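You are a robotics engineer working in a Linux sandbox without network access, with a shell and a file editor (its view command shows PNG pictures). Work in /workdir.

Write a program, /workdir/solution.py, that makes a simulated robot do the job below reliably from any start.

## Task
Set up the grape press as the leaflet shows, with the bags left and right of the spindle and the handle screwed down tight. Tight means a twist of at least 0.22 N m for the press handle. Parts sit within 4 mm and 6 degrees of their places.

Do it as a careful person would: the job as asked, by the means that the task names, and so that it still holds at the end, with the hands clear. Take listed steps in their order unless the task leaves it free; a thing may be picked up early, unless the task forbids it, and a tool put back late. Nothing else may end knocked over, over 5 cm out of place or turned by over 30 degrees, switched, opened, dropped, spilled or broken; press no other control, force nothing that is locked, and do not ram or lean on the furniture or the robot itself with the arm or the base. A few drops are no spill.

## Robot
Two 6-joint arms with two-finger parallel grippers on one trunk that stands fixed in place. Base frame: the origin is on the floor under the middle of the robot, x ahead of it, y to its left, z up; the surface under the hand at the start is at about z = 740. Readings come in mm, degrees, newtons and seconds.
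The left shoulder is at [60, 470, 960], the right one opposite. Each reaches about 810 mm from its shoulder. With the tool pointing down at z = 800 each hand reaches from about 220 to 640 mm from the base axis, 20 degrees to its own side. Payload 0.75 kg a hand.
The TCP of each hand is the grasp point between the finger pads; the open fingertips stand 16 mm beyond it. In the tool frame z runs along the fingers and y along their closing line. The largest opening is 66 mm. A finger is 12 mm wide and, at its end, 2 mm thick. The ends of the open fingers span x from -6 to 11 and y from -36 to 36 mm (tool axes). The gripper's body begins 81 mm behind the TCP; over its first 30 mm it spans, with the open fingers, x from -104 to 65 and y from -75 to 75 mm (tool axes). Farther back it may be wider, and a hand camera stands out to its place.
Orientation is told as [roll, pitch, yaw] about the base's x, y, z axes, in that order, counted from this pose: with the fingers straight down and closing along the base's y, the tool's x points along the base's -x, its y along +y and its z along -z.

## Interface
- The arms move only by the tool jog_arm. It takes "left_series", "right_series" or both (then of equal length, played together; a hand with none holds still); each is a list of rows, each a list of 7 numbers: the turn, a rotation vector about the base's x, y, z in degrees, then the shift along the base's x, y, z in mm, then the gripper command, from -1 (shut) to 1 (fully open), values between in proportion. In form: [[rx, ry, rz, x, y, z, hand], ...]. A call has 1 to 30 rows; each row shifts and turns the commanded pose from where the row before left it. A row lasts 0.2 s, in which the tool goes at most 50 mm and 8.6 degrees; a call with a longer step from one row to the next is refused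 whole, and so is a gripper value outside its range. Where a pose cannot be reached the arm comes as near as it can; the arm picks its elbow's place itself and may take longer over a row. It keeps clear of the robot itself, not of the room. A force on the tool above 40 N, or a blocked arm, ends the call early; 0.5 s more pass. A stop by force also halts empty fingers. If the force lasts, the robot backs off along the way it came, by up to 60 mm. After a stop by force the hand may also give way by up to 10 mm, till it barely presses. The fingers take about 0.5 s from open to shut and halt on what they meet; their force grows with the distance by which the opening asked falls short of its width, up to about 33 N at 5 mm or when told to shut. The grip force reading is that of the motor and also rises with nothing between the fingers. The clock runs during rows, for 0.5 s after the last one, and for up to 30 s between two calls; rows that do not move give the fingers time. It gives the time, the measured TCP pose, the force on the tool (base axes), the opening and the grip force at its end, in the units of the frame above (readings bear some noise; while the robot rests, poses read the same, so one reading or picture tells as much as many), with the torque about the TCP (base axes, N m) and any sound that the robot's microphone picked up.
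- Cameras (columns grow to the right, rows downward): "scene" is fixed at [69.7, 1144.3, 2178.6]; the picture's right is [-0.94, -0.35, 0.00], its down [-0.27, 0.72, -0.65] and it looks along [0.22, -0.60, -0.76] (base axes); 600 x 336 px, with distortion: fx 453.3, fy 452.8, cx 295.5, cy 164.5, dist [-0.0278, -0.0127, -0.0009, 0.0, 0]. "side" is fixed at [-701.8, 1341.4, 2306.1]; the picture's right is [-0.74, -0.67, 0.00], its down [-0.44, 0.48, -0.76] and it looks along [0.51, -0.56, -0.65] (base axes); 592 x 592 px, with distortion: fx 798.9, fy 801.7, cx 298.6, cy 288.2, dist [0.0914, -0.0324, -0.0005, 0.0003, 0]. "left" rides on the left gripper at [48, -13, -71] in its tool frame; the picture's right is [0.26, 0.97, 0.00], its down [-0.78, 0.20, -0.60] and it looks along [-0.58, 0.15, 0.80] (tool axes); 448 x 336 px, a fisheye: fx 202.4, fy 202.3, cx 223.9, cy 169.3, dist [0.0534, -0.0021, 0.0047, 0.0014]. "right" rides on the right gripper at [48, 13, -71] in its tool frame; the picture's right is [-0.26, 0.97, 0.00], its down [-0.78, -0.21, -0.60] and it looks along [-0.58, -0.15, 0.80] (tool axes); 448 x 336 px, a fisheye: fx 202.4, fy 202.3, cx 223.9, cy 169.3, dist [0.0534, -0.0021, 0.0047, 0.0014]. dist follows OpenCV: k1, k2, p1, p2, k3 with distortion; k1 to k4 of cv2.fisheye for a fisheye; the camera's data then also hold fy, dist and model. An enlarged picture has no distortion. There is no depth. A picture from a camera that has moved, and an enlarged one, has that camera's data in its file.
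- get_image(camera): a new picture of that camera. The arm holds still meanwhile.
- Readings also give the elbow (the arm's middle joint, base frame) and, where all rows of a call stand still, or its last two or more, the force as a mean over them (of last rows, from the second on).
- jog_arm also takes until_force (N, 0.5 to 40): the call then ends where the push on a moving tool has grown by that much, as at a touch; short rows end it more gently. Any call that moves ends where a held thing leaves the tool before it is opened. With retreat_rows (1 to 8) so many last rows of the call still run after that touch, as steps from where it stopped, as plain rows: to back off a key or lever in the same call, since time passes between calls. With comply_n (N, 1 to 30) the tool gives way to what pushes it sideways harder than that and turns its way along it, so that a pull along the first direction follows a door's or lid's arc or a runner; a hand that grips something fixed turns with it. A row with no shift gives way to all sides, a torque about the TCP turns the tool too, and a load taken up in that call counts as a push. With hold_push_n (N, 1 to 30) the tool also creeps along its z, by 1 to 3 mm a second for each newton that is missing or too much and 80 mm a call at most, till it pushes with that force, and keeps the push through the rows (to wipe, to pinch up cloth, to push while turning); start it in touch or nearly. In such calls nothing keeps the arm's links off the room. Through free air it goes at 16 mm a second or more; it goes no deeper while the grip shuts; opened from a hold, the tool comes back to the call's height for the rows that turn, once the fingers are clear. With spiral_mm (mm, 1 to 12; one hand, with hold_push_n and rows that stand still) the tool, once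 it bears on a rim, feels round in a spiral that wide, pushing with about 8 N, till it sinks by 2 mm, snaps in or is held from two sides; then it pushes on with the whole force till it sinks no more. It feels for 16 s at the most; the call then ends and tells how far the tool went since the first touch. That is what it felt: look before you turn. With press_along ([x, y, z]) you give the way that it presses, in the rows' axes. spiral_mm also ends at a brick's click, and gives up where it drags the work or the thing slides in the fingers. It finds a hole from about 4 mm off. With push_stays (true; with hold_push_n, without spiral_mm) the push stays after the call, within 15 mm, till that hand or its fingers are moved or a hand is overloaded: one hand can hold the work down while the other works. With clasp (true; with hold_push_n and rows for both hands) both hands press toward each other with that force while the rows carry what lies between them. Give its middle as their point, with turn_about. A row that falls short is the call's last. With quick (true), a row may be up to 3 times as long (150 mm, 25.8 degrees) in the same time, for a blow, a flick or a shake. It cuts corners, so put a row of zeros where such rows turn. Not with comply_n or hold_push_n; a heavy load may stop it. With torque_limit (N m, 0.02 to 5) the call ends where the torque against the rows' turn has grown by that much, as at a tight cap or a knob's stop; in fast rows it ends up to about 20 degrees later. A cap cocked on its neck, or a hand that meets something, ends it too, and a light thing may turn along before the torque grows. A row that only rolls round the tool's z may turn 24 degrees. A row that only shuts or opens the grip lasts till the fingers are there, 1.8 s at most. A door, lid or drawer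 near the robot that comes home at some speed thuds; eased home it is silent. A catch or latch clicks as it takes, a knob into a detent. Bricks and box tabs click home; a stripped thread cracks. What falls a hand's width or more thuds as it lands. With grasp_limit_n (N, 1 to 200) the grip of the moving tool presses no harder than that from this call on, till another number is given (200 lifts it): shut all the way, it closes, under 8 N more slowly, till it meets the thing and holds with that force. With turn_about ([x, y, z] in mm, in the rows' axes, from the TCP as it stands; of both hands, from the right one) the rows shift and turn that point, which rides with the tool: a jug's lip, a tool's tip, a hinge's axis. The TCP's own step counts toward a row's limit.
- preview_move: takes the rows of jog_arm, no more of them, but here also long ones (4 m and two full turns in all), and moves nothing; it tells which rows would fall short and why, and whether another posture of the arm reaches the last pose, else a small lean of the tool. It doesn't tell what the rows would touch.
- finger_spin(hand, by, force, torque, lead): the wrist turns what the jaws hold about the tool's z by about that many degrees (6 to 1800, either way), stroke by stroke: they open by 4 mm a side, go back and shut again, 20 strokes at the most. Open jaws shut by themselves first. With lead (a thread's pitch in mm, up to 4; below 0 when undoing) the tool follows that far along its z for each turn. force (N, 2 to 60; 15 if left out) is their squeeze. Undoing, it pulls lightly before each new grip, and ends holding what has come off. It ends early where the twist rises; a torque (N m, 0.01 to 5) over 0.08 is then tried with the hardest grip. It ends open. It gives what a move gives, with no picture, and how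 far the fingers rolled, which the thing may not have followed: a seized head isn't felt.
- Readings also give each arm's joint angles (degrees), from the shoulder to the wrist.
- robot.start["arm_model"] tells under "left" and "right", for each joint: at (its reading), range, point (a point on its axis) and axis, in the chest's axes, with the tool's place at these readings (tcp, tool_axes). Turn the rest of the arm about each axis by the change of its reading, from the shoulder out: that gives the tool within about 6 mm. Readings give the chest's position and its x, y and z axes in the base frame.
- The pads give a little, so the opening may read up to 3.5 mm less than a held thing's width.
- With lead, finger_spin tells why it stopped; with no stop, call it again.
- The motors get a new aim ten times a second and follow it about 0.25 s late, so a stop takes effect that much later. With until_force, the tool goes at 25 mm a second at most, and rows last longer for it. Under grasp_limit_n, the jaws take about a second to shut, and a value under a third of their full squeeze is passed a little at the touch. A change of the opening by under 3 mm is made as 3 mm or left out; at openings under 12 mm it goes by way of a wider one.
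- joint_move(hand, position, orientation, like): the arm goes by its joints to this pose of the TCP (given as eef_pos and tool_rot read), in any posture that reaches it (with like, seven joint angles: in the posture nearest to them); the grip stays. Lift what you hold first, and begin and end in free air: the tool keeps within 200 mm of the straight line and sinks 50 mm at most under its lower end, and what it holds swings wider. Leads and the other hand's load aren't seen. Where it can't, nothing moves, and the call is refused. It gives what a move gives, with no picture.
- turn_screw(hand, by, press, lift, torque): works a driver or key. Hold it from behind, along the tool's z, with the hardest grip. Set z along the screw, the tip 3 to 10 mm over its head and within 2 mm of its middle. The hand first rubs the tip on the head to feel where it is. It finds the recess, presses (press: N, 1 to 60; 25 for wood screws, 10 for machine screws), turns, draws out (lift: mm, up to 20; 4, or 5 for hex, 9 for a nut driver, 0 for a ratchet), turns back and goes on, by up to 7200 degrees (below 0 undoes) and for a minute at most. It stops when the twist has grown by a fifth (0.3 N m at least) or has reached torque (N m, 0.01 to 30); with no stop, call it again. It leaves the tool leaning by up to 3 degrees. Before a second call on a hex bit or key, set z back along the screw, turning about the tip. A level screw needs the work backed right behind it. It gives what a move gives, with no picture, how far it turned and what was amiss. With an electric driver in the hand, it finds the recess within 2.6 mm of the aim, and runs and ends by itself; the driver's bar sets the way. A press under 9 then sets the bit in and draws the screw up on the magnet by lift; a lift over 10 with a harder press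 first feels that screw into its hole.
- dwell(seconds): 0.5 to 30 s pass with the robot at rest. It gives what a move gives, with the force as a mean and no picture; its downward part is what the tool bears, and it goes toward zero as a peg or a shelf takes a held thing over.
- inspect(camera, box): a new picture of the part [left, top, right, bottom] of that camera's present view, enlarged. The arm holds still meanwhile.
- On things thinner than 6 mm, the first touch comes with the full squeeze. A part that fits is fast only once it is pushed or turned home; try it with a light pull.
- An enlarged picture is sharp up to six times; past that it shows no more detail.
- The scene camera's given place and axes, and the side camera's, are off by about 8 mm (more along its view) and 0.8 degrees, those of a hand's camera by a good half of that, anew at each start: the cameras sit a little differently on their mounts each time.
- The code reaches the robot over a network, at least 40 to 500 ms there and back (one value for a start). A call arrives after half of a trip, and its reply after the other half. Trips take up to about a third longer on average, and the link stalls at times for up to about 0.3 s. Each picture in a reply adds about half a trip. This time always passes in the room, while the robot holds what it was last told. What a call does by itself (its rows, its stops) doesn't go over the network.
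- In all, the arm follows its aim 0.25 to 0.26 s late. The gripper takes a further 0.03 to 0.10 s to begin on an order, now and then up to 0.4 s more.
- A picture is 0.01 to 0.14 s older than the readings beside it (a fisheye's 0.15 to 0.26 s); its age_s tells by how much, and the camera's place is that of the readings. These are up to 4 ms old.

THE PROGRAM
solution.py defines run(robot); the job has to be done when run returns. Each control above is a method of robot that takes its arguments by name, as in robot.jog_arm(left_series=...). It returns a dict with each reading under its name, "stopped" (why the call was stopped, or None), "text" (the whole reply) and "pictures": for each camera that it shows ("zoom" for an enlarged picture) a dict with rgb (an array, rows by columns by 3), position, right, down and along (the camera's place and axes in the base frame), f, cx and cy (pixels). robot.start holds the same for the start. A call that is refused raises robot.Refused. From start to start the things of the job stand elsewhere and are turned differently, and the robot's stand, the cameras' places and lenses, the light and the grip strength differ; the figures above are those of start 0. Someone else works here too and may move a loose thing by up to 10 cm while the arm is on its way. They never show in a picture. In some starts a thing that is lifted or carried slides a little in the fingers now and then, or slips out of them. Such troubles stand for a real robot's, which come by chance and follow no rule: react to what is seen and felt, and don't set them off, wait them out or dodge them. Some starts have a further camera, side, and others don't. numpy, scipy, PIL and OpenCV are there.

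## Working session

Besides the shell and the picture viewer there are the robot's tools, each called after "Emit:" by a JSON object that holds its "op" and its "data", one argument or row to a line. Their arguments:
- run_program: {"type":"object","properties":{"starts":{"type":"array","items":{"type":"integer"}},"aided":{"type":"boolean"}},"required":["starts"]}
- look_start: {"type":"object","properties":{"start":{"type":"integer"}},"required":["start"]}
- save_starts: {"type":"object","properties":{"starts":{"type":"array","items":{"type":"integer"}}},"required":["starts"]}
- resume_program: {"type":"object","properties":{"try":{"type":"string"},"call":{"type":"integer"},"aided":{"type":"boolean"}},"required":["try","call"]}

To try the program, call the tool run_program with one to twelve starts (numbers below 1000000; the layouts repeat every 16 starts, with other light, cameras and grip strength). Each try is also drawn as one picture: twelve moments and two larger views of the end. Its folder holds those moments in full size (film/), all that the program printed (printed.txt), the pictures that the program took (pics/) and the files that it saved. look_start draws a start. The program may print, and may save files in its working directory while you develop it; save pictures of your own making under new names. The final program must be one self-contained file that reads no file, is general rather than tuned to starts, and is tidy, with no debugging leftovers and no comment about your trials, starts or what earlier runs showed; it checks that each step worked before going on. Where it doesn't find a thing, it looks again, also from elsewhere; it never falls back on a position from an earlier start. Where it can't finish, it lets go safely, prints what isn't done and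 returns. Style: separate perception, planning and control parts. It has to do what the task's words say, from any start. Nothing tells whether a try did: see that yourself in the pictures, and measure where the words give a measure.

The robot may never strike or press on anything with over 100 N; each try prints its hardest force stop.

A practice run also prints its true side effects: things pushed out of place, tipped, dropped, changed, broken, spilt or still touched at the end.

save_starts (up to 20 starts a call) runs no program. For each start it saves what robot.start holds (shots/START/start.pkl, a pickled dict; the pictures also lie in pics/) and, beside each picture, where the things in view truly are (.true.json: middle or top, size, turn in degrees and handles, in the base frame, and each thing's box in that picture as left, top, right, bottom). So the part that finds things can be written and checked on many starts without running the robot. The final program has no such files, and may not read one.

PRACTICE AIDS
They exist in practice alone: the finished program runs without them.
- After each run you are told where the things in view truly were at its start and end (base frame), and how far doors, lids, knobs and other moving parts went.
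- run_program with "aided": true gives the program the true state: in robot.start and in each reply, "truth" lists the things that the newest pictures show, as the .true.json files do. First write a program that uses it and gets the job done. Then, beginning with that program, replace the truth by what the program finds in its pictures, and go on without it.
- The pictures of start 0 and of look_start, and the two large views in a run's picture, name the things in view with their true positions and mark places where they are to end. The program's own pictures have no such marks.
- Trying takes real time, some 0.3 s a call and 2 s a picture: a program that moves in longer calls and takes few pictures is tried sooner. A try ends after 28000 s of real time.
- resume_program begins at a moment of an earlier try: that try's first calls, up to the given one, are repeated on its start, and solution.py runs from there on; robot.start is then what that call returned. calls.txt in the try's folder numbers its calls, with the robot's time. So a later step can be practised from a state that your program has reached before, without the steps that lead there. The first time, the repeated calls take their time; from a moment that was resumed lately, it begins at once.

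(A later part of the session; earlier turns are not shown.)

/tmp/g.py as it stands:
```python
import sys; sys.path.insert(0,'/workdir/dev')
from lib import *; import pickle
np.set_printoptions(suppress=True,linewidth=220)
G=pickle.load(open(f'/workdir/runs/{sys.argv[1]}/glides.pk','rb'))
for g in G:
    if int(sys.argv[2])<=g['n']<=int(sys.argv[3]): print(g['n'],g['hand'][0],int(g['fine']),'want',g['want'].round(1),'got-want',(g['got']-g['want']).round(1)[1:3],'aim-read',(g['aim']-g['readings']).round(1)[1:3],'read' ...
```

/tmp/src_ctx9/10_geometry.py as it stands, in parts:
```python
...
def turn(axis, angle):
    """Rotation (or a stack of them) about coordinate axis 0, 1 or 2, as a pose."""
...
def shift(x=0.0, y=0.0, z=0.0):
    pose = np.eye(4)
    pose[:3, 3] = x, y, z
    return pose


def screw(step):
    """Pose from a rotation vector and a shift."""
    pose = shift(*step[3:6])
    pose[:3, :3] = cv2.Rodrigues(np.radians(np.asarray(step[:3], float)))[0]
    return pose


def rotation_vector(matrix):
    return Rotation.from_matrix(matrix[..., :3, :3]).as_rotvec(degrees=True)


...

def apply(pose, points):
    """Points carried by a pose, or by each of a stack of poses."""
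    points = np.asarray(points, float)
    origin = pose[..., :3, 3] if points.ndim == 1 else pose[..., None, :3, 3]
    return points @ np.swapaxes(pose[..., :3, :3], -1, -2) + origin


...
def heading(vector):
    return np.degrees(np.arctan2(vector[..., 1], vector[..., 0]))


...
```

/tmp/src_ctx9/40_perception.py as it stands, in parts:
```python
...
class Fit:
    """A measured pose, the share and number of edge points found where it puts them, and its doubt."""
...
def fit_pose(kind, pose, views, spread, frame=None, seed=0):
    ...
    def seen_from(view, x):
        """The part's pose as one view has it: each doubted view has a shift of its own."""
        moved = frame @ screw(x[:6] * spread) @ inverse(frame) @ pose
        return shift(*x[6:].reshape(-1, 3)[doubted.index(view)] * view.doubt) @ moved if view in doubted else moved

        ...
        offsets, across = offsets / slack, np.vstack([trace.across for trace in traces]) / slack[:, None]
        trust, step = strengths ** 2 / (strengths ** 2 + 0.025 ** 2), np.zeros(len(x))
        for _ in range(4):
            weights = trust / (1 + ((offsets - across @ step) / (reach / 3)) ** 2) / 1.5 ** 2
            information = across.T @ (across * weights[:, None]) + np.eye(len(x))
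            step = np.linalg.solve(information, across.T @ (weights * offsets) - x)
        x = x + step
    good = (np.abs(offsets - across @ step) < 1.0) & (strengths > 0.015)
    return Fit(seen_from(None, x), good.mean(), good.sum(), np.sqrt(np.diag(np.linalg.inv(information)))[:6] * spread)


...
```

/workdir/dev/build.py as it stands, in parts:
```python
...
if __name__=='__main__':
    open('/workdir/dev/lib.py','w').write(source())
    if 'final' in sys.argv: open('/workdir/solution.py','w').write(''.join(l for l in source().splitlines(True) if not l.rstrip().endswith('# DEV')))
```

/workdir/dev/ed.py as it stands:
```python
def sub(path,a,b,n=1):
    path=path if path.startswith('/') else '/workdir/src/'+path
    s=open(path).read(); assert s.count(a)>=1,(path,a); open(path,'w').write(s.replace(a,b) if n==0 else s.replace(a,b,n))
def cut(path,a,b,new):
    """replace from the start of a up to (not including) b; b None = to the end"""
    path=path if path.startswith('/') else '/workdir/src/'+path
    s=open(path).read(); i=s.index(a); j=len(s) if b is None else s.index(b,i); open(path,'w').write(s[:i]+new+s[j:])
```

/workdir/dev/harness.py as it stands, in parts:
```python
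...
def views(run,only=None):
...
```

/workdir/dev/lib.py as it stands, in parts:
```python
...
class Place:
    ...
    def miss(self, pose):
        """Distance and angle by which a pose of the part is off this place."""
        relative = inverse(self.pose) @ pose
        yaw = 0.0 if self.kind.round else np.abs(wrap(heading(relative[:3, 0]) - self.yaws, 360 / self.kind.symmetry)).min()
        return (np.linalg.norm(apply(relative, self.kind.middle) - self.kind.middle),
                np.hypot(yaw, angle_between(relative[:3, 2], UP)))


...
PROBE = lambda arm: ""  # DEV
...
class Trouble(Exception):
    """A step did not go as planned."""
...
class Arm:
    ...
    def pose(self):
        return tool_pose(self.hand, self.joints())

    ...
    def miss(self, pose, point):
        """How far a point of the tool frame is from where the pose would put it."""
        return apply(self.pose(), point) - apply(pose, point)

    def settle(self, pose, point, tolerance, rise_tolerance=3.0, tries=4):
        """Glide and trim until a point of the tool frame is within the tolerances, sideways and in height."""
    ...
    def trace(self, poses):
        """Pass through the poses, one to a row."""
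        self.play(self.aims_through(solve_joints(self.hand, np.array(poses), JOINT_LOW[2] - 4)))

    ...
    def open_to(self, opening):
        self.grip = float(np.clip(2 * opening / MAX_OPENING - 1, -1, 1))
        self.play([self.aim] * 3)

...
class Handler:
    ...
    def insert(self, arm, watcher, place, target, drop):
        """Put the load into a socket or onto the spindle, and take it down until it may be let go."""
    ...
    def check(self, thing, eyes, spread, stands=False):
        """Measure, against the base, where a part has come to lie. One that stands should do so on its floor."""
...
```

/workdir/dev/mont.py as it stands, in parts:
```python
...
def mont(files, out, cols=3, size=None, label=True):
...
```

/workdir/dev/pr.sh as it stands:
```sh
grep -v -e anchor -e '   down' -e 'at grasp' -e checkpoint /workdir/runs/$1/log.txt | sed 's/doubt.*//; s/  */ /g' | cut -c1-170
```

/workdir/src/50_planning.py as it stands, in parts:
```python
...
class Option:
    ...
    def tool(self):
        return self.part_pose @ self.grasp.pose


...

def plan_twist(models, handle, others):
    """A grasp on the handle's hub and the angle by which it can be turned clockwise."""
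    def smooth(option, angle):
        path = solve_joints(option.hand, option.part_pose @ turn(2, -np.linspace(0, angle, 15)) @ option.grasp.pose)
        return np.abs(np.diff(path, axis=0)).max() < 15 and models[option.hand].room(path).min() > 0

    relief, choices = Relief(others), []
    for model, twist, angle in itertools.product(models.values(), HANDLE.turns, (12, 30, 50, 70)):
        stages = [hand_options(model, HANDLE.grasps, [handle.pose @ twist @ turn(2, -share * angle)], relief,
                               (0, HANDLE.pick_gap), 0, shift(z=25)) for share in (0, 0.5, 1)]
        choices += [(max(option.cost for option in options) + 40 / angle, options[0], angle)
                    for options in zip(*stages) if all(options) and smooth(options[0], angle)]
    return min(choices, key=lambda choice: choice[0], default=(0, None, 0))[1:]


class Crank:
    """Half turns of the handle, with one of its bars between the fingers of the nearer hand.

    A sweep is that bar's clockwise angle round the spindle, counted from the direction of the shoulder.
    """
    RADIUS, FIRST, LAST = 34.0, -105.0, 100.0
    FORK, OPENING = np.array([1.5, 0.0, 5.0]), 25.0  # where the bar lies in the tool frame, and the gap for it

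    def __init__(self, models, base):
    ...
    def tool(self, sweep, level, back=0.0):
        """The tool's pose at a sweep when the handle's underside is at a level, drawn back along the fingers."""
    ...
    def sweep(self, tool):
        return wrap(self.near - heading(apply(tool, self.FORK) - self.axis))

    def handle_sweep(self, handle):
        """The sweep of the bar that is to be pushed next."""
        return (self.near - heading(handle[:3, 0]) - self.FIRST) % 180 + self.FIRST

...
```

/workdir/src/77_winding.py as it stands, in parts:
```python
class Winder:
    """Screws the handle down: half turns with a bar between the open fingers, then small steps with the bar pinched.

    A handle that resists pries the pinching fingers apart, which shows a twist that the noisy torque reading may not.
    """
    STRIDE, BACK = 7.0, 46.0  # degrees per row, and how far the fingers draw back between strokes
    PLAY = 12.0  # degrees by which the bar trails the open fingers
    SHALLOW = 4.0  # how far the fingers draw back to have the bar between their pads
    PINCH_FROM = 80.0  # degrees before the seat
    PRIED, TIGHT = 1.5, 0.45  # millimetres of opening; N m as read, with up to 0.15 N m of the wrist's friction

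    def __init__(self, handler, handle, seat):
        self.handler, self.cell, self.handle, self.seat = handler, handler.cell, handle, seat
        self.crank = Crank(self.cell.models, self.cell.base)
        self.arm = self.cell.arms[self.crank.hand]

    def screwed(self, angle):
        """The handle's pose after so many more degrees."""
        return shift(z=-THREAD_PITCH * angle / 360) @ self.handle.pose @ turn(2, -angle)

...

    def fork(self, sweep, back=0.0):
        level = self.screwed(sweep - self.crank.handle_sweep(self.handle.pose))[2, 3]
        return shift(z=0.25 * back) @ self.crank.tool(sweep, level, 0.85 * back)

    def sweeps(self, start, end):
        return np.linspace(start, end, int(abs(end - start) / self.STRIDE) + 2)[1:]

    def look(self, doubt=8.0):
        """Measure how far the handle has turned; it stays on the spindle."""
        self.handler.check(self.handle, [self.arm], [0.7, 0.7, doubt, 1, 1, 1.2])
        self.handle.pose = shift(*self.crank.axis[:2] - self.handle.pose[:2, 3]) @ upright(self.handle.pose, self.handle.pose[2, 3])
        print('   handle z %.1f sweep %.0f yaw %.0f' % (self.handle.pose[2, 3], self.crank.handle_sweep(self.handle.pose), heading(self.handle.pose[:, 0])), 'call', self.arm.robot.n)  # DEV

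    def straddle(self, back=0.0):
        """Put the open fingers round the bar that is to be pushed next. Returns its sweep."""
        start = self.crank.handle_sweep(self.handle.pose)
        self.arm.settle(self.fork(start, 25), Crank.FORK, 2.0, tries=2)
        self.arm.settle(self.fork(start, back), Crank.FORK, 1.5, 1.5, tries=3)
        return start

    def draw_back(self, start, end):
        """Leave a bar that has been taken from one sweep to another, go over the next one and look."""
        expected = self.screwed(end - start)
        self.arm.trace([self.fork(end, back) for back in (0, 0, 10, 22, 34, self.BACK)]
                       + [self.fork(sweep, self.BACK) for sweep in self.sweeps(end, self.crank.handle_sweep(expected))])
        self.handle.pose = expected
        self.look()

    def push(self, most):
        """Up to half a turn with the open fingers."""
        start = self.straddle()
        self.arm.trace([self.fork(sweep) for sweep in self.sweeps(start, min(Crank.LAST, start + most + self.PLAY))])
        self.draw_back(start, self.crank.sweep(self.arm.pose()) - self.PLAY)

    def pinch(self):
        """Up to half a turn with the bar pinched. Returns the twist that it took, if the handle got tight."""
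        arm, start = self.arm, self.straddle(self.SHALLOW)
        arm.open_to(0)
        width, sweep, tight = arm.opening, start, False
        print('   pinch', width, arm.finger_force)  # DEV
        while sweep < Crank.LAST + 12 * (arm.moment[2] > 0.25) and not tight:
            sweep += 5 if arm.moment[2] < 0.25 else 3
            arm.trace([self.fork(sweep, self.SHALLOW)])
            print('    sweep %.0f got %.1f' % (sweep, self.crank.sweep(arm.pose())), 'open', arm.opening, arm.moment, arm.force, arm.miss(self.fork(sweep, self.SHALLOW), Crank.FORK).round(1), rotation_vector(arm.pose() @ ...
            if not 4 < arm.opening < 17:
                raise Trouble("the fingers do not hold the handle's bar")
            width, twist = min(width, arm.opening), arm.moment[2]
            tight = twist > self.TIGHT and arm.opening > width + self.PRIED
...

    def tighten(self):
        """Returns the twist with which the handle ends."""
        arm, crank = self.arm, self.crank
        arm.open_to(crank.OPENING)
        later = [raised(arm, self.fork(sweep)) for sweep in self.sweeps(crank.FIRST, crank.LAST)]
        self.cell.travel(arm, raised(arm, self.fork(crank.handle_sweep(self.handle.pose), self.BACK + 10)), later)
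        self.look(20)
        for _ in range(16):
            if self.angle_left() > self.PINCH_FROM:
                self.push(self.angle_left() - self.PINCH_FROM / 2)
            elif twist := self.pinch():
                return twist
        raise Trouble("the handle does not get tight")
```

```bash
cd /workdir; cat > /tmp/e.py <<'E'
import sys; sys.path.insert(0,'/workdir/dev')
from ed import *
sub('10_geometry.py','''def apply(pose, points):''','''def rigid(pose):
    """The pose without the skew that rounding builds up."""
    return screw(np.r_[rotation_vector(pose), pose[:3, 3]])


def apply(pose, points):''')
sub('40_perception.py','return Fit(seen_from(None, x), good','return Fit(rigid(seen_from(None, x)), good')
cut('50_planning.py','def plan_twist(','class Crank:','')
cut('77_winding.py','    def fork(self','    def sweeps','''    def fork(self, sweep, back=0.0):
        return shift(z=0.25 * back) @ self.crank.tool(sweep, self.handle.pose[2, 3], 0.85 * back)

''')
cut('77_winding.py','    def look(self','    def tighten','''    def look(self, doubt=8.0):
        """Measure how far the handle has turned; it stays on the spindle."""
        self.handler.check(self.handle, [self.arm], [0.7, 0.7, doubt, 1, 1, 1.2])
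        self.handle.pose = shift(*self.crank.axis[:2], self.handle.pose[2, 3]) @ turn(2, heading(self.handle.pose[:, 0]))
        print('   handle z %.1f sweep %.0f yaw %.0f' % (self.handle.pose[2, 3], self.crank.handle_sweep(self.handle.pose), heading(self.handle.pose[:, 0])), 'call', self.arm.robot.n)  # DEV

    def straddle(self, back=0.0):
        """Put the open fingers round the bar that is to be pushed next. Returns its sweep."""
        start = self.crank.handle_sweep(self.handle.pose)
        self.arm.settle(self.fork(start, 25), Crank.FORK, 2.0, tries=2)
        self.arm.settle(self.fork(start, back), Crank.FORK, 1.5, 1.5, tries=3)
        return start

    def draw_back(self, sweep):
        """Leave the bar at a sweep, go over the one that is to be pushed next and look."""
        way_back = self.sweeps(sweep, self.crank.handle_sweep(self.handle.pose))
        self.arm.trace([self.fork(sweep, back) for back in (self.SHALLOW, self.SHALLOW, 10, 22, 34, self.BACK)]
                       + [self.fork(sweep, self.BACK) for sweep in way_back])
        self.look()

    def push(self, most):
        """Up to half a turn with the open fingers."""
        start = self.straddle()
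        self.arm.trace([self.fork(sweep) for sweep in self.sweeps(start, min(Crank.LAST, start + most + self.PLAY))])
        end = self.crank.sweep(self.arm.pose()) - self.PLAY
        self.handle.pose = self.screwed(end - start)
        self.draw_back(end)

    def pinch(self):
        """Up to half a turn with the bar pinched. Returns the twist that it took, if the handle got tight."""
        arm = self.arm
        aim = reached = self.straddle(self.SHALLOW)
        arm.open_to(0)
        width, twist, tight = arm.opening, 0.0, False
        print('   pinch', width, arm.finger_force)  # DEV
        while aim < Crank.LAST and not tight:
            aim += 5 if aim - reached < 7 else 3
            arm.trace([self.fork(aim, self.SHALLOW)])
            before, reached = reached, self.crank.sweep(arm.pose())
            self.handle.pose = self.screwed(reached - before)
            print('    sweep %.0f got %.1f' % (aim, reached), 'open', arm.opening, arm.moment, arm.force, arm.miss(self.fork(aim, self.SHALLOW), Crank.FORK).round(1), PROBE(arm))  # DEV
            if not 4 < arm.opening < 17 or aim - reached > 30:
                raise Trouble("the handle does not follow the fingers")
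            width, twist = min(width, arm.opening), arm.moment[2]
            tight = arm.opening - width > self.PRIED * (1 if twist > self.TIGHT else 2)
        arm.trace([self.fork(reached, self.SHALLOW)])
        arm.open_to(Crank.OPENING)
        self.draw_back(reached)
        return twist if tight else None

''')
sub('77_winding.py','PRIED, TIGHT = 1.5, 0.45  # millimetres of opening; N m as read, with up to 0.15 N m of the wrist\'s friction','PRIED, TIGHT = 1.5, 0.4  # millimetres of opening; N m as read, give or take 0.15 N m of the joints\' friction')
sub('77_winding.py','            elif twist := self.pinch():\n','            elif (twist := self.pinch()) is not None:\n')
E
python3 /tmp/e.py; python3 dev/build.py; cat src/77_winding.py | head -30; for f in runs/02[5-9]*/log.txt runs/03[0-7]*/log.txt; do awk -v f=$f '/^(bag|stave|hoop|board|spacer|washer|handle|slide) call/{k=$1; c=$3; ph="pick"} /shut/{ph="lift"} /^   held/{ph="held"} /STOPPED/ && !/40 N/{print f, k, c, ph, $2, $5, $6, $7, $8, $9, $10, $11, $12, $13} /^Not done/{print f, $0}' $f; done | sed 's#runs/##; s#/log.txt##' | cut -c1-150
```

```text
class Winder:
    """Screws the handle down: half turns with a bar between the open fingers, then small steps with the bar pinched.

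    A handle that resists pries the pinching fingers apart, which shows a twist that the noisy torque reading may not.
    """
    STRIDE, BACK = 7.0, 46.0  # degrees per row, and how far the fingers draw back between strokes
    PLAY = 12.0  # degrees by which the bar trails the open fingers
    SHALLOW = 4.0  # how far the fingers draw back to have the bar between their pads
    PINCH_FROM = 80.0  # degrees before the seat
    PRIED, TIGHT = 1.5, 0.4  # millimetres of opening; N m as read, give or take 0.15 N m of the joints' friction

    def __init__(self, handler, handle, seat):
        self.handler, self.cell, self.handle, self.seat = handler, handler.cell, handle, seat
        self.crank = Crank(self.cell.models, self.cell.base)
        self.arm = self.cell.arms[self.crank.hand]

    def screwed(self, angle):
        """The handle's pose after so many more degrees."""
        return shift(z=-THREAD_PITCH * angle / 360) @ self.handle.pose @ turn(2, -angle)

    def angle_left(self):
        """Degrees to go until the handle meets the washer."""
        return 360 * (self.handle.pose[2, 3] - self.seat) / THREAD_PITCH

    def fork(self, sweep, back=0.0):
        return shift(z=0.25 * back) @ self.crank.tool(sweep, self.handle.pose[2, 3], 0.85 * back)

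    def sweeps(self, start, end):
028_start32 Not done: the bag does not get into its place.
028_start35 bag 138 lift 152 row 12 (right hand): the held thing left the
028_start35 Not done: the bag does not get into its place.
028_start39 bag 141 lift 153 row 5 (right hand): the held thing left the
028_start39 Not done: the handle is not screwed down tight.
028_start41 Not done: no hand can bring the washer to its place.
028_start44 bag 138 lift 151 row 5 (right hand): the held thing left the
028_start44 Not done: no hand can bring the washer to its place.
028_start46 Not done: the bag does not get into its place.
028_start47 Not done: no hand can bring the washer to its place.
032_start48 Not done: the bag is not to be found standing on the table. Still to do: bag, stave, stave, stave, stave, stave, stave, stave, stave, hoop
032_start54 Not done: the right arm finds no free way. Still to do: bag, bag, stave, stave, stave, stave, stave, stave, stave, stave, hoop, board, spa
032_start55 bag 181 lift 198 row 5 (right hand): the held thing left the
032_start55 stave 997 lift 1021 row 1 (right hand): the held thing left the
032_start57 Not done: the bag is not to be found standing on the table. Still to do: bag, stave, stave, stave, stave, stave, stave, stave, stave, hoop
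032_start60 bag 288 lift 303 row 5 (right hand): the held thing left the
032_start60 Not done: the bag is not to be found standing on the table. Still to do: bag, stave, stave, stave, stave, stave, stave, stave, stave, hoop
032_start63 Not done: the bag is not to be found standing on the table. Still to do: bag, stave, stave, stave, stave, stave, stave, stave, stave, hoop
034_start70 bag 305 lift 323 row 9 (right hand): the held thing left the
037_start81 stave 835 lift 851 row 7 (left hand): the held thing left the
037_start81 Not done: the stave is not to be found standing on the table. Still to do: stave, stave, hoop, board, spacer, spacer, washer, handle, tigh
037_start84 spacer 1082 lift 1101 row 5 (left hand): the held thing left the
037_start85 stave 739 lift 751 row 5 (left hand): the held thing left the
037_start85 board 1035 lift 1051 row 5 (right hand): the held thing left the
037_start85 spacer 1171 lift 1189 row 7 (left hand): the held thing left the
037_start85 spacer 1205 lift 1222 row 5 (left hand): the held thing left the
037_start87 Not done: no hand can take hold of the handle's hub. Still to do: tightening the handle.
```

```bash
cd /workdir; grep -n -B8 -A14 "STOPPED" runs/034_start70/log.txt | cut -c1-170 | head -60; python3 /tmp/g.py 034_start70 315 325; sed -n 316,330p runs/034_start70/calls.txt; grep -n -B6 -A8 "STOPPED" runs/037_start81/log.txt | cut -c1-170 | head -40;  sed -n 845,853p runs/037_start81/calls.txt
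```

```text
49-   let go at [ 0.8 -1.   2.6]
50-   anchor right share 0.76 n 37 d [ 1.3 -2.  -0.1] [-0.   0.  -0.1] err None doubt [0.1 0.1 0.1 1.1 0.7 0.7]
51-   placed bag share 0.87 n 152 d [ 0.7 -2.2 -0. ] [ 0.  -0.  -0.7] err [ 2.1  3.8 -0.   0. ] doubt [0.  0.  0.3 1.3 1.1 0.1]
52-bag call 305 right tilt 35 w 43 drop 3 cost 2.9 True
53-   close bag share 0.76 n 182 d [-0.4  0.2 -0.3] [-0. -0. -1.] err [ 1.7  4.1 -0.3  0. ] doubt [0.3 0.3 0.2 0.2 0.2 0.4]
54-   close bag share 0.68 n 167 d [ 0.1  0.6 -0.1] [ 0.1  0.1 -0.1] err [ 1.8  4.6 -0.4  0. ] doubt [0.3 0.3 0.2 0.2 0.2 0.4]
55-   at grasp [0.5 0.9 0.6]
56-   shut 45.1 for 42.5 [0.6 0.8 0.3]
57:   STOPPED 323 stopped in row 9 (right hand): the held thing left the tool; the commanded pose is now the measured one
58-Trouble: the right arm stopped in row 9 (right hand): the held thing left the tool; the commanded pose is now the measured one.
59-   regain left 0 astray 2.4
60-   regain right 0 astray 3.2
61-   sync left [ 0.1  0.   0.3  0.4  0.4 -1.8]
62-   sync right [-0.1  0.2  0.  -0.5  0.  -1.2]
63-   again bag share 0.50 n 140 d [58.9  5.3 -0. ] [ -0.  -0. -24.] err None doubt [0.  0.  0.6 0.3 0.7 0. ]
64-bag call 338 right tilt 35 w 43 drop 3 cost 2.9 True
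65-   close bag share 0.27 n 66 d [-0.7 11.3  0.5] [-0.   0.  -0.7] err [-6.4 10.3 12.5 90. ] doubt [0.4 0.4 0.5 0.3 0.5 0.6]
66-Trouble: the bag is not where it was.
67-   regain left 0 astray 1.4
68-   regain right 0 astray 2.2
69-   sync left [-0.   0.  -0.  -0.1 -0.   0. ]
70-   base check [[ 0.  -0.1  0.   0.3 -0.5 -0.1]
71- [-0.  -0.2  0.   0.2 -0.1 -0. ]
315 r 1 want [  17.7   30.4  105.2   41.1   59.4 -126.8] got-want [-0.   0.2] aim-read [-0.3 -0.8] read [ 30.6 105.3] miss [-0.6  0.6 -1. ] F [-6. -3.  2.]
316 r 0 want [  17.7   31.2  105.3   41.5   58.6 -127.5] got-want [-0.1  0. ] aim-read [-0.2 -0.7] read [ 31.3 105.3] miss [0.5 0.9 0.6] F [-4. -2.  2.]
318 r 0 want [  17.8   27.2  104.9   40.    61.7 -124.4] got-want [0.5 0.2] aim-read [-2.  -0.8] read [ 27.8 105. ] miss [-1.2 -2.1 -4.4] F [  1.   1. -10.]
316 509.6 s jog_arm
317 511.0 s jog_arm
318 512.6 s jog_arm
319 513.3 s preview_move
320 519.9 s jog_arm
321 522.8 s jog_arm
322 523.1 s preview_move
323 525.9 s jog_arm
324 527.5 s dwell
325 528.3 s jog_arm
326 529.9 s dwell
327 531.2 s jog_arm
328 532.1 s jog_arm
329 533.1 s jog_arm
330 533.9 s joint_move
294-== 8
295-stave call 835 left tilt 35 w 42 drop 12 cost 3.0 True
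296-   close stave share 0.93 n 164 d [ 0.7  2.3 -0.1] [ 0.1 -0.2  0.1] err [-1.8 -0.5  0.4  0. ] doubt [0.1 0.3 0.4 0.3 0.1 0.2]
297-   close stave share 0.93 n 163 d [ 0.2  0.2 -0. ] [0.  0.  0.1] err [-1.6 -0.4  0.4  0. ] doubt [0.1 0.3 0.6 0.3 0.1 0.2]
298-   at grasp [ 0.8  0.1 -0.3]
299-   shut 40.6 for 42 [ 0.7  0.2 -0.6]
300:   STOPPED 851 stopped in row 7 (left hand): the held thing left the tool; the commanded pose is now the measured one
301-Trouble: the left arm stopped in row 7 (left hand): the held thing left the tool; the commanded pose is now the measured one.
302-   regain left 0 astray 7.9
303-   regain right 0 astray 2.5
304-   sync right [-0.3  0.1  0.5 -1.5  0.7 -0.9]
305-   sync left [-0.5 -0.1 -0.2  0.6 -1.5 -0.7]
306-   again stave share 0.66 n 160 d [-3.9  1.1  5.8] [ 0.6 -0.3 -1.7] err [-81.  -15.8  32.2  90. ] doubt [0.4 0.4 1.2 0.5 0.5 1. ]
307-stave call 866 left tilt 35 w 42 drop 12 cost 3.0 True
308-   close stave share 0.49 n 86 d [ 1.7 12.7  1. ] [-0.2 -0.6 -0.3] err [-1.9  5.1  1.5  8. ] doubt [0.1 0.4 0.8 0.5 0.1 0.4]
845 1434.7 s inspect
846 1436.6 s jog_arm
847 1437.9 s jog_arm
848 1439.5 s jog_arm
849 1441.4 s jog_arm
850 1442.3 s preview_move
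851 1445.1 s jog_arm
852 1447.0 s dwell
853 1448.6 s jog_arm
```

```bash
cd /workdir; cat > /tmp/t.py <<'E'
import sys; sys.path.insert(0,'/workdir/dev')
from lib import *; import harness as H; from mont import mont
ims=[]
for run,rng in (('034_start70',range(323,350)),('037_start81',range(851,880)),('028_start35',range(152,175))):
    try: V=H.views(run,set(rng))
    except Exception as e: print(run,e); continue
    print(run,[(d['n'],d['hand']) for d in V])
    ims+=[d['view'].rgb[:,:,::-1] for d in V[:3]]
mont(ims,'/workdir/view/a.png',3,448)
E
python3 /tmp/t.py
```

```text
034_start70 [(338, 'right'), (343, 'right')]
037_start81 [(866, 'left'), (871, 'left')]
028_start35 [(161, 'right'), (165, 'right'), (170, 'right'), (174, 'right')]
```

View /workdir/view/a.png

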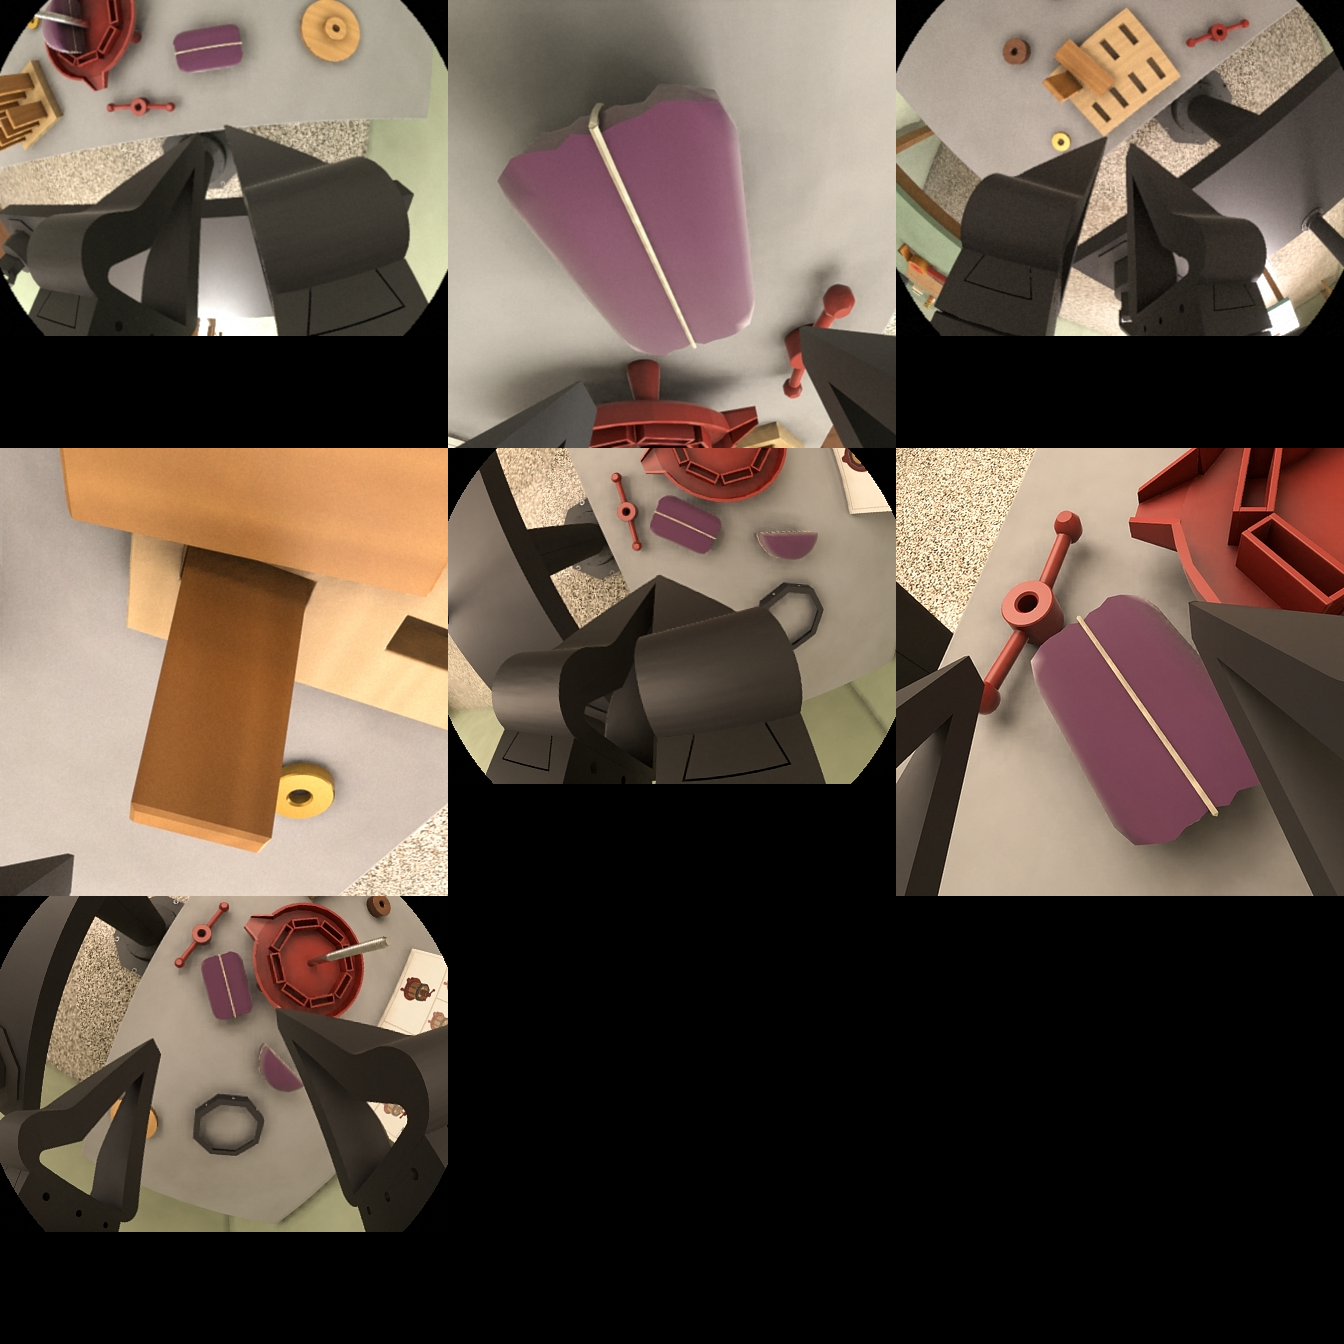

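```bash
cd /workdir; wc -l src/*.py; cat solution.py | head -30; cat src/80_task.py
```

```text
   220 src/10_geometry.py
   156 src/20_robot_model.py
   215 src/30_parts.py
   221 src/40_perception.py
   109 src/45_detection.py
   322 src/50_planning.py
   268 src/60_control.py
   226 src/70_workcell.py
   261 src/75_handling.py
    95 src/77_winding.py
   150 src/80_task.py
  2243 total
import sys; sys.path.insert(0,'/workdir/dev')
from exp import *
def probe(arm):
    if arm.moment[2]<0.2: return ''
    arm.robot.get_image(camera='scene')
    return [(t['centre'],t['yaw'],t['tilt']) for t in arm.robot.truth if 'handle' in t['name']]
def fix(a): lib.Winder.PRIED=3.5; lib.PROBE=probe
def run(robot): late(robot,'037_start84','done15',1325,fix)


# ======================================================================================
# The task
# ======================================================================================

SLIDE_FROM = 2.6  # a bag that stands farther than this from its place is shifted


class Assembly:
    """Sets the press up, step by step."""

    def __init__(self, cell):
        self.cell, self.handler = cell, Handler(cell)
        self.done = []  # the things in their places, in the leaflet's order
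        self.failures, self.option = 0, None  # with the present part; and the hold that is being tried

    def places_left(self):
        return leaflet_places(self.cell.base)[len(self.done):]

    def rests(self):
        """Where the present part may be put down to be taken anew: a stave in a free socket or in the rack."""
        cell, (place, *later) = self.cell, self.places_left()
        if place.kind is not STAVE:
            return table_rests(place.kind, cell.base, cell.things)
        rests = [rest for rest in later if rest.kind is STAVE]
        rests += [Place(STAVE, upright(stave.pose, TABLE_Z + RACK_FLOOR), RACK_TOP - RACK_FLOOR) for stave in cell.vacated
                  if stave.kind is STAVE and abs(stave.pose[2, 3] - TABLE_Z - RACK_FLOOR) < 3]
        return [rest for rest in rests if all(rest.miss(stave.pose)[0] > 15 for stave in cell.loose(STAVE))]

    def find_lost(self, place):
        """Look for parts that have gone astray: where they were last, where they were taken up, and in the place."""
        cell = self.cell
        for thing in cell.loose(place.kind):
            if thing.lost:
                taken_at = [before.pose for before in cell.vacated[-1:] if before.kind is thing.kind]
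                near = [pose for pose in [*taken_at, *place.poses] if np.hypot(*(pose - thing.pose)[:2, 3]) < 40]
                arm = cell.find_again(thing, [thing.pose, *near])
                if arm and place.miss(thing.pose)[0] < 12:
                    self.handler.check(thing, [arm], [0.7, 0.7, 2, 2, 2, 1.5])

    def carry(self, place):
        """Bring a part to the place, or to a rest on the way there."""
        cell = self.cell
        carry = plan_carry(cell.models, cell.things, cell.loose(place.kind), place, self.rests)
        if carry is None:
            raise GiveUp(f"no hand can bring the {place.kind.name} to its place")
        print(place.kind.name, 'call', cell.arms['left'].robot.n, carry.pick.hand, 'tilt', round(angle_between(carry.pick.grasp.pose[:3, 2], -UP)), 'w', round(carry.pick.grasp.width), 'drop', round(carry.drop_off.drop), 'cost %.1f' % carry.cost, carry.place is place)  # DEV
        self.option = carry.pick
        self.handler.pick(carry.thing, carry.pick)
        self.option = carry.drop_off
        self.handler.set_down(cell.arms[carry.pick.hand], carry.place, carry.drop_off)

    def carry_on(self, arm, place):
        """Set down what a hand still holds after trouble: in the place, or on a rest to take it anew."""
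        cell = self.cell
        plan = self.failures % 4 < 3 and plan_drop_off(arm, cell.things, [place])
        plan = plan or plan_drop_off(arm, cell.things, self.rests()) or plan_drop_off(arm, cell.things, [place])
        if not plan:
            raise GiveUp(f"there is nowhere to put the {place.kind.name}")
        self.option = plan[1]
        self.handler.set_down(arm, *plan)

    def slide(self, bag, place):
        """Shift a bag that stands near its place. Tells whether a hand could get at it."""
        situation = Situation(self.cell.models, BAG, self.cell.others(bag))
        options = [option for gap in (11, 14, 18) for option in situation.picks(bag.pose, gap=gap) if option]
        self.option = cheapest(option for option in options if apply(option.grasp.pose, PAD)[2] < BAG.height - 7)
        if self.option:
            print('slide call', self.cell.arms['left'].robot.n, self.option.hand, 'tilt', round(angle_between(self.option.grasp.pose[:3, 2], -UP)), 'pad', apply(self.option.grasp.pose, PAD).round(), 'gap', self.option.gap, 'cost %.1f' % self.option.cost)  # DEV
            self.handler.slide(bag, self.option, place.pose)
        return bool(self.option)

    def install(self):
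        """Work on the next place until a part is seen to sit in it."""
        cell = self.cell
        if self.failures % 4 == 2:
            cell.check_base()
        place, slides = self.places_left()[0], 0
        for arm in cell.arms.values():
            if arm.load:
                self.carry_on(arm, place)
        for _ in range(8):
            self.find_lost(place)
            thing = min(cell.loose(place.kind), key=lambda thing: place.miss(thing.pose)[0])
            distance, angle = place.miss(thing.pose)
            if distance < 12: print('   miss', round(distance, 1), round(angle, 1))  # DEV
            if place.kind is BAG and slides < 3 and distance < 12 and angle < 15 and (distance > SLIDE_FROM or angle > 3.5):
                slides += 1
                if self.slide(thing, place):
                    continue
            if distance < 3.3 and angle < 4.5:
                print(f"The {place.kind.name} sits {distance:.1f} mm and {angle:.1f} degrees from its place.")
                thing.in_place = True
                return thing
            self.carry(place)
        raise Trouble(f"the {place.kind.name} does not sit well")

    def try_to_install(self):
        """Count the failures, and from the second on shun the postures at which they happened."""
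        try:
            return self.install()
        except Trouble:
            self.failures += 1
            if self.failures > 1 and self.option:
                self.cell.models[self.option.hand].awkward.append(solve_joints(self.option.hand, self.option.tool()))
            raise

    def screw_down(self):
        seat = leaflet_places(self.cell.base)[-2].pose[2, 3] + WASHER.height
        twist = Winder(self.handler, self.done[-1], seat).tighten()
        print(f"The handle is tight: it took a twist of {twist:.2f} N m.")

    def build(self):
        while self.places_left():
            print('==', len(self.done))  # DEV
            self.done.append(self.cell.persist(self.try_to_install, attempts=12))
            self.failures, self.option = 0, None
            for model in self.cell.models.values():
                model.awkward.clear()
            CHECKPOINT(f'done{len(self.done) - 1}', self)  # DEV
        self.cell.persist(self.screw_down, attempts=6)

    def withdraw(self):
        """Put down whatever a hand still holds, and take both arms out of the way."""
        cell = self.cell
        for arm in sorted(cell.arms.values(), key=lambda arm: not arm.load):
            plan = arm.load and plan_drop_off(arm, cell.things, table_rests(arm.load.kind, cell.base, cell.things))
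            if plan:
                self.handler.set_down(arm, *plan)
            cell.park(arm)


def run(robot):
    cell = Workcell(robot)
    assembly = Assembly(cell)
    try:
        for step in (cell.wake, cell.calibrate_arms, cell.survey):
            cell.persist(step)
        CHECKPOINT('survey', assembly)  # DEV
        assembly.build()
        print("The press is set up.")
    except (GiveUp, robot.Refused) as reason:
        left = [place.kind.name for place in leaflet_places(np.eye(4))[len(assembly.done):]]
        print(f"Not done: {reason}. Still to do: {', '.join(left + ['tightening the handle'])}.")
        cell.recover()
    try:
        cell.persist(assembly.withdraw, attempts=5)
    except (GiveUp, robot.Refused) as reason:
        print(f"The arms are not put away: {reason}.")
```

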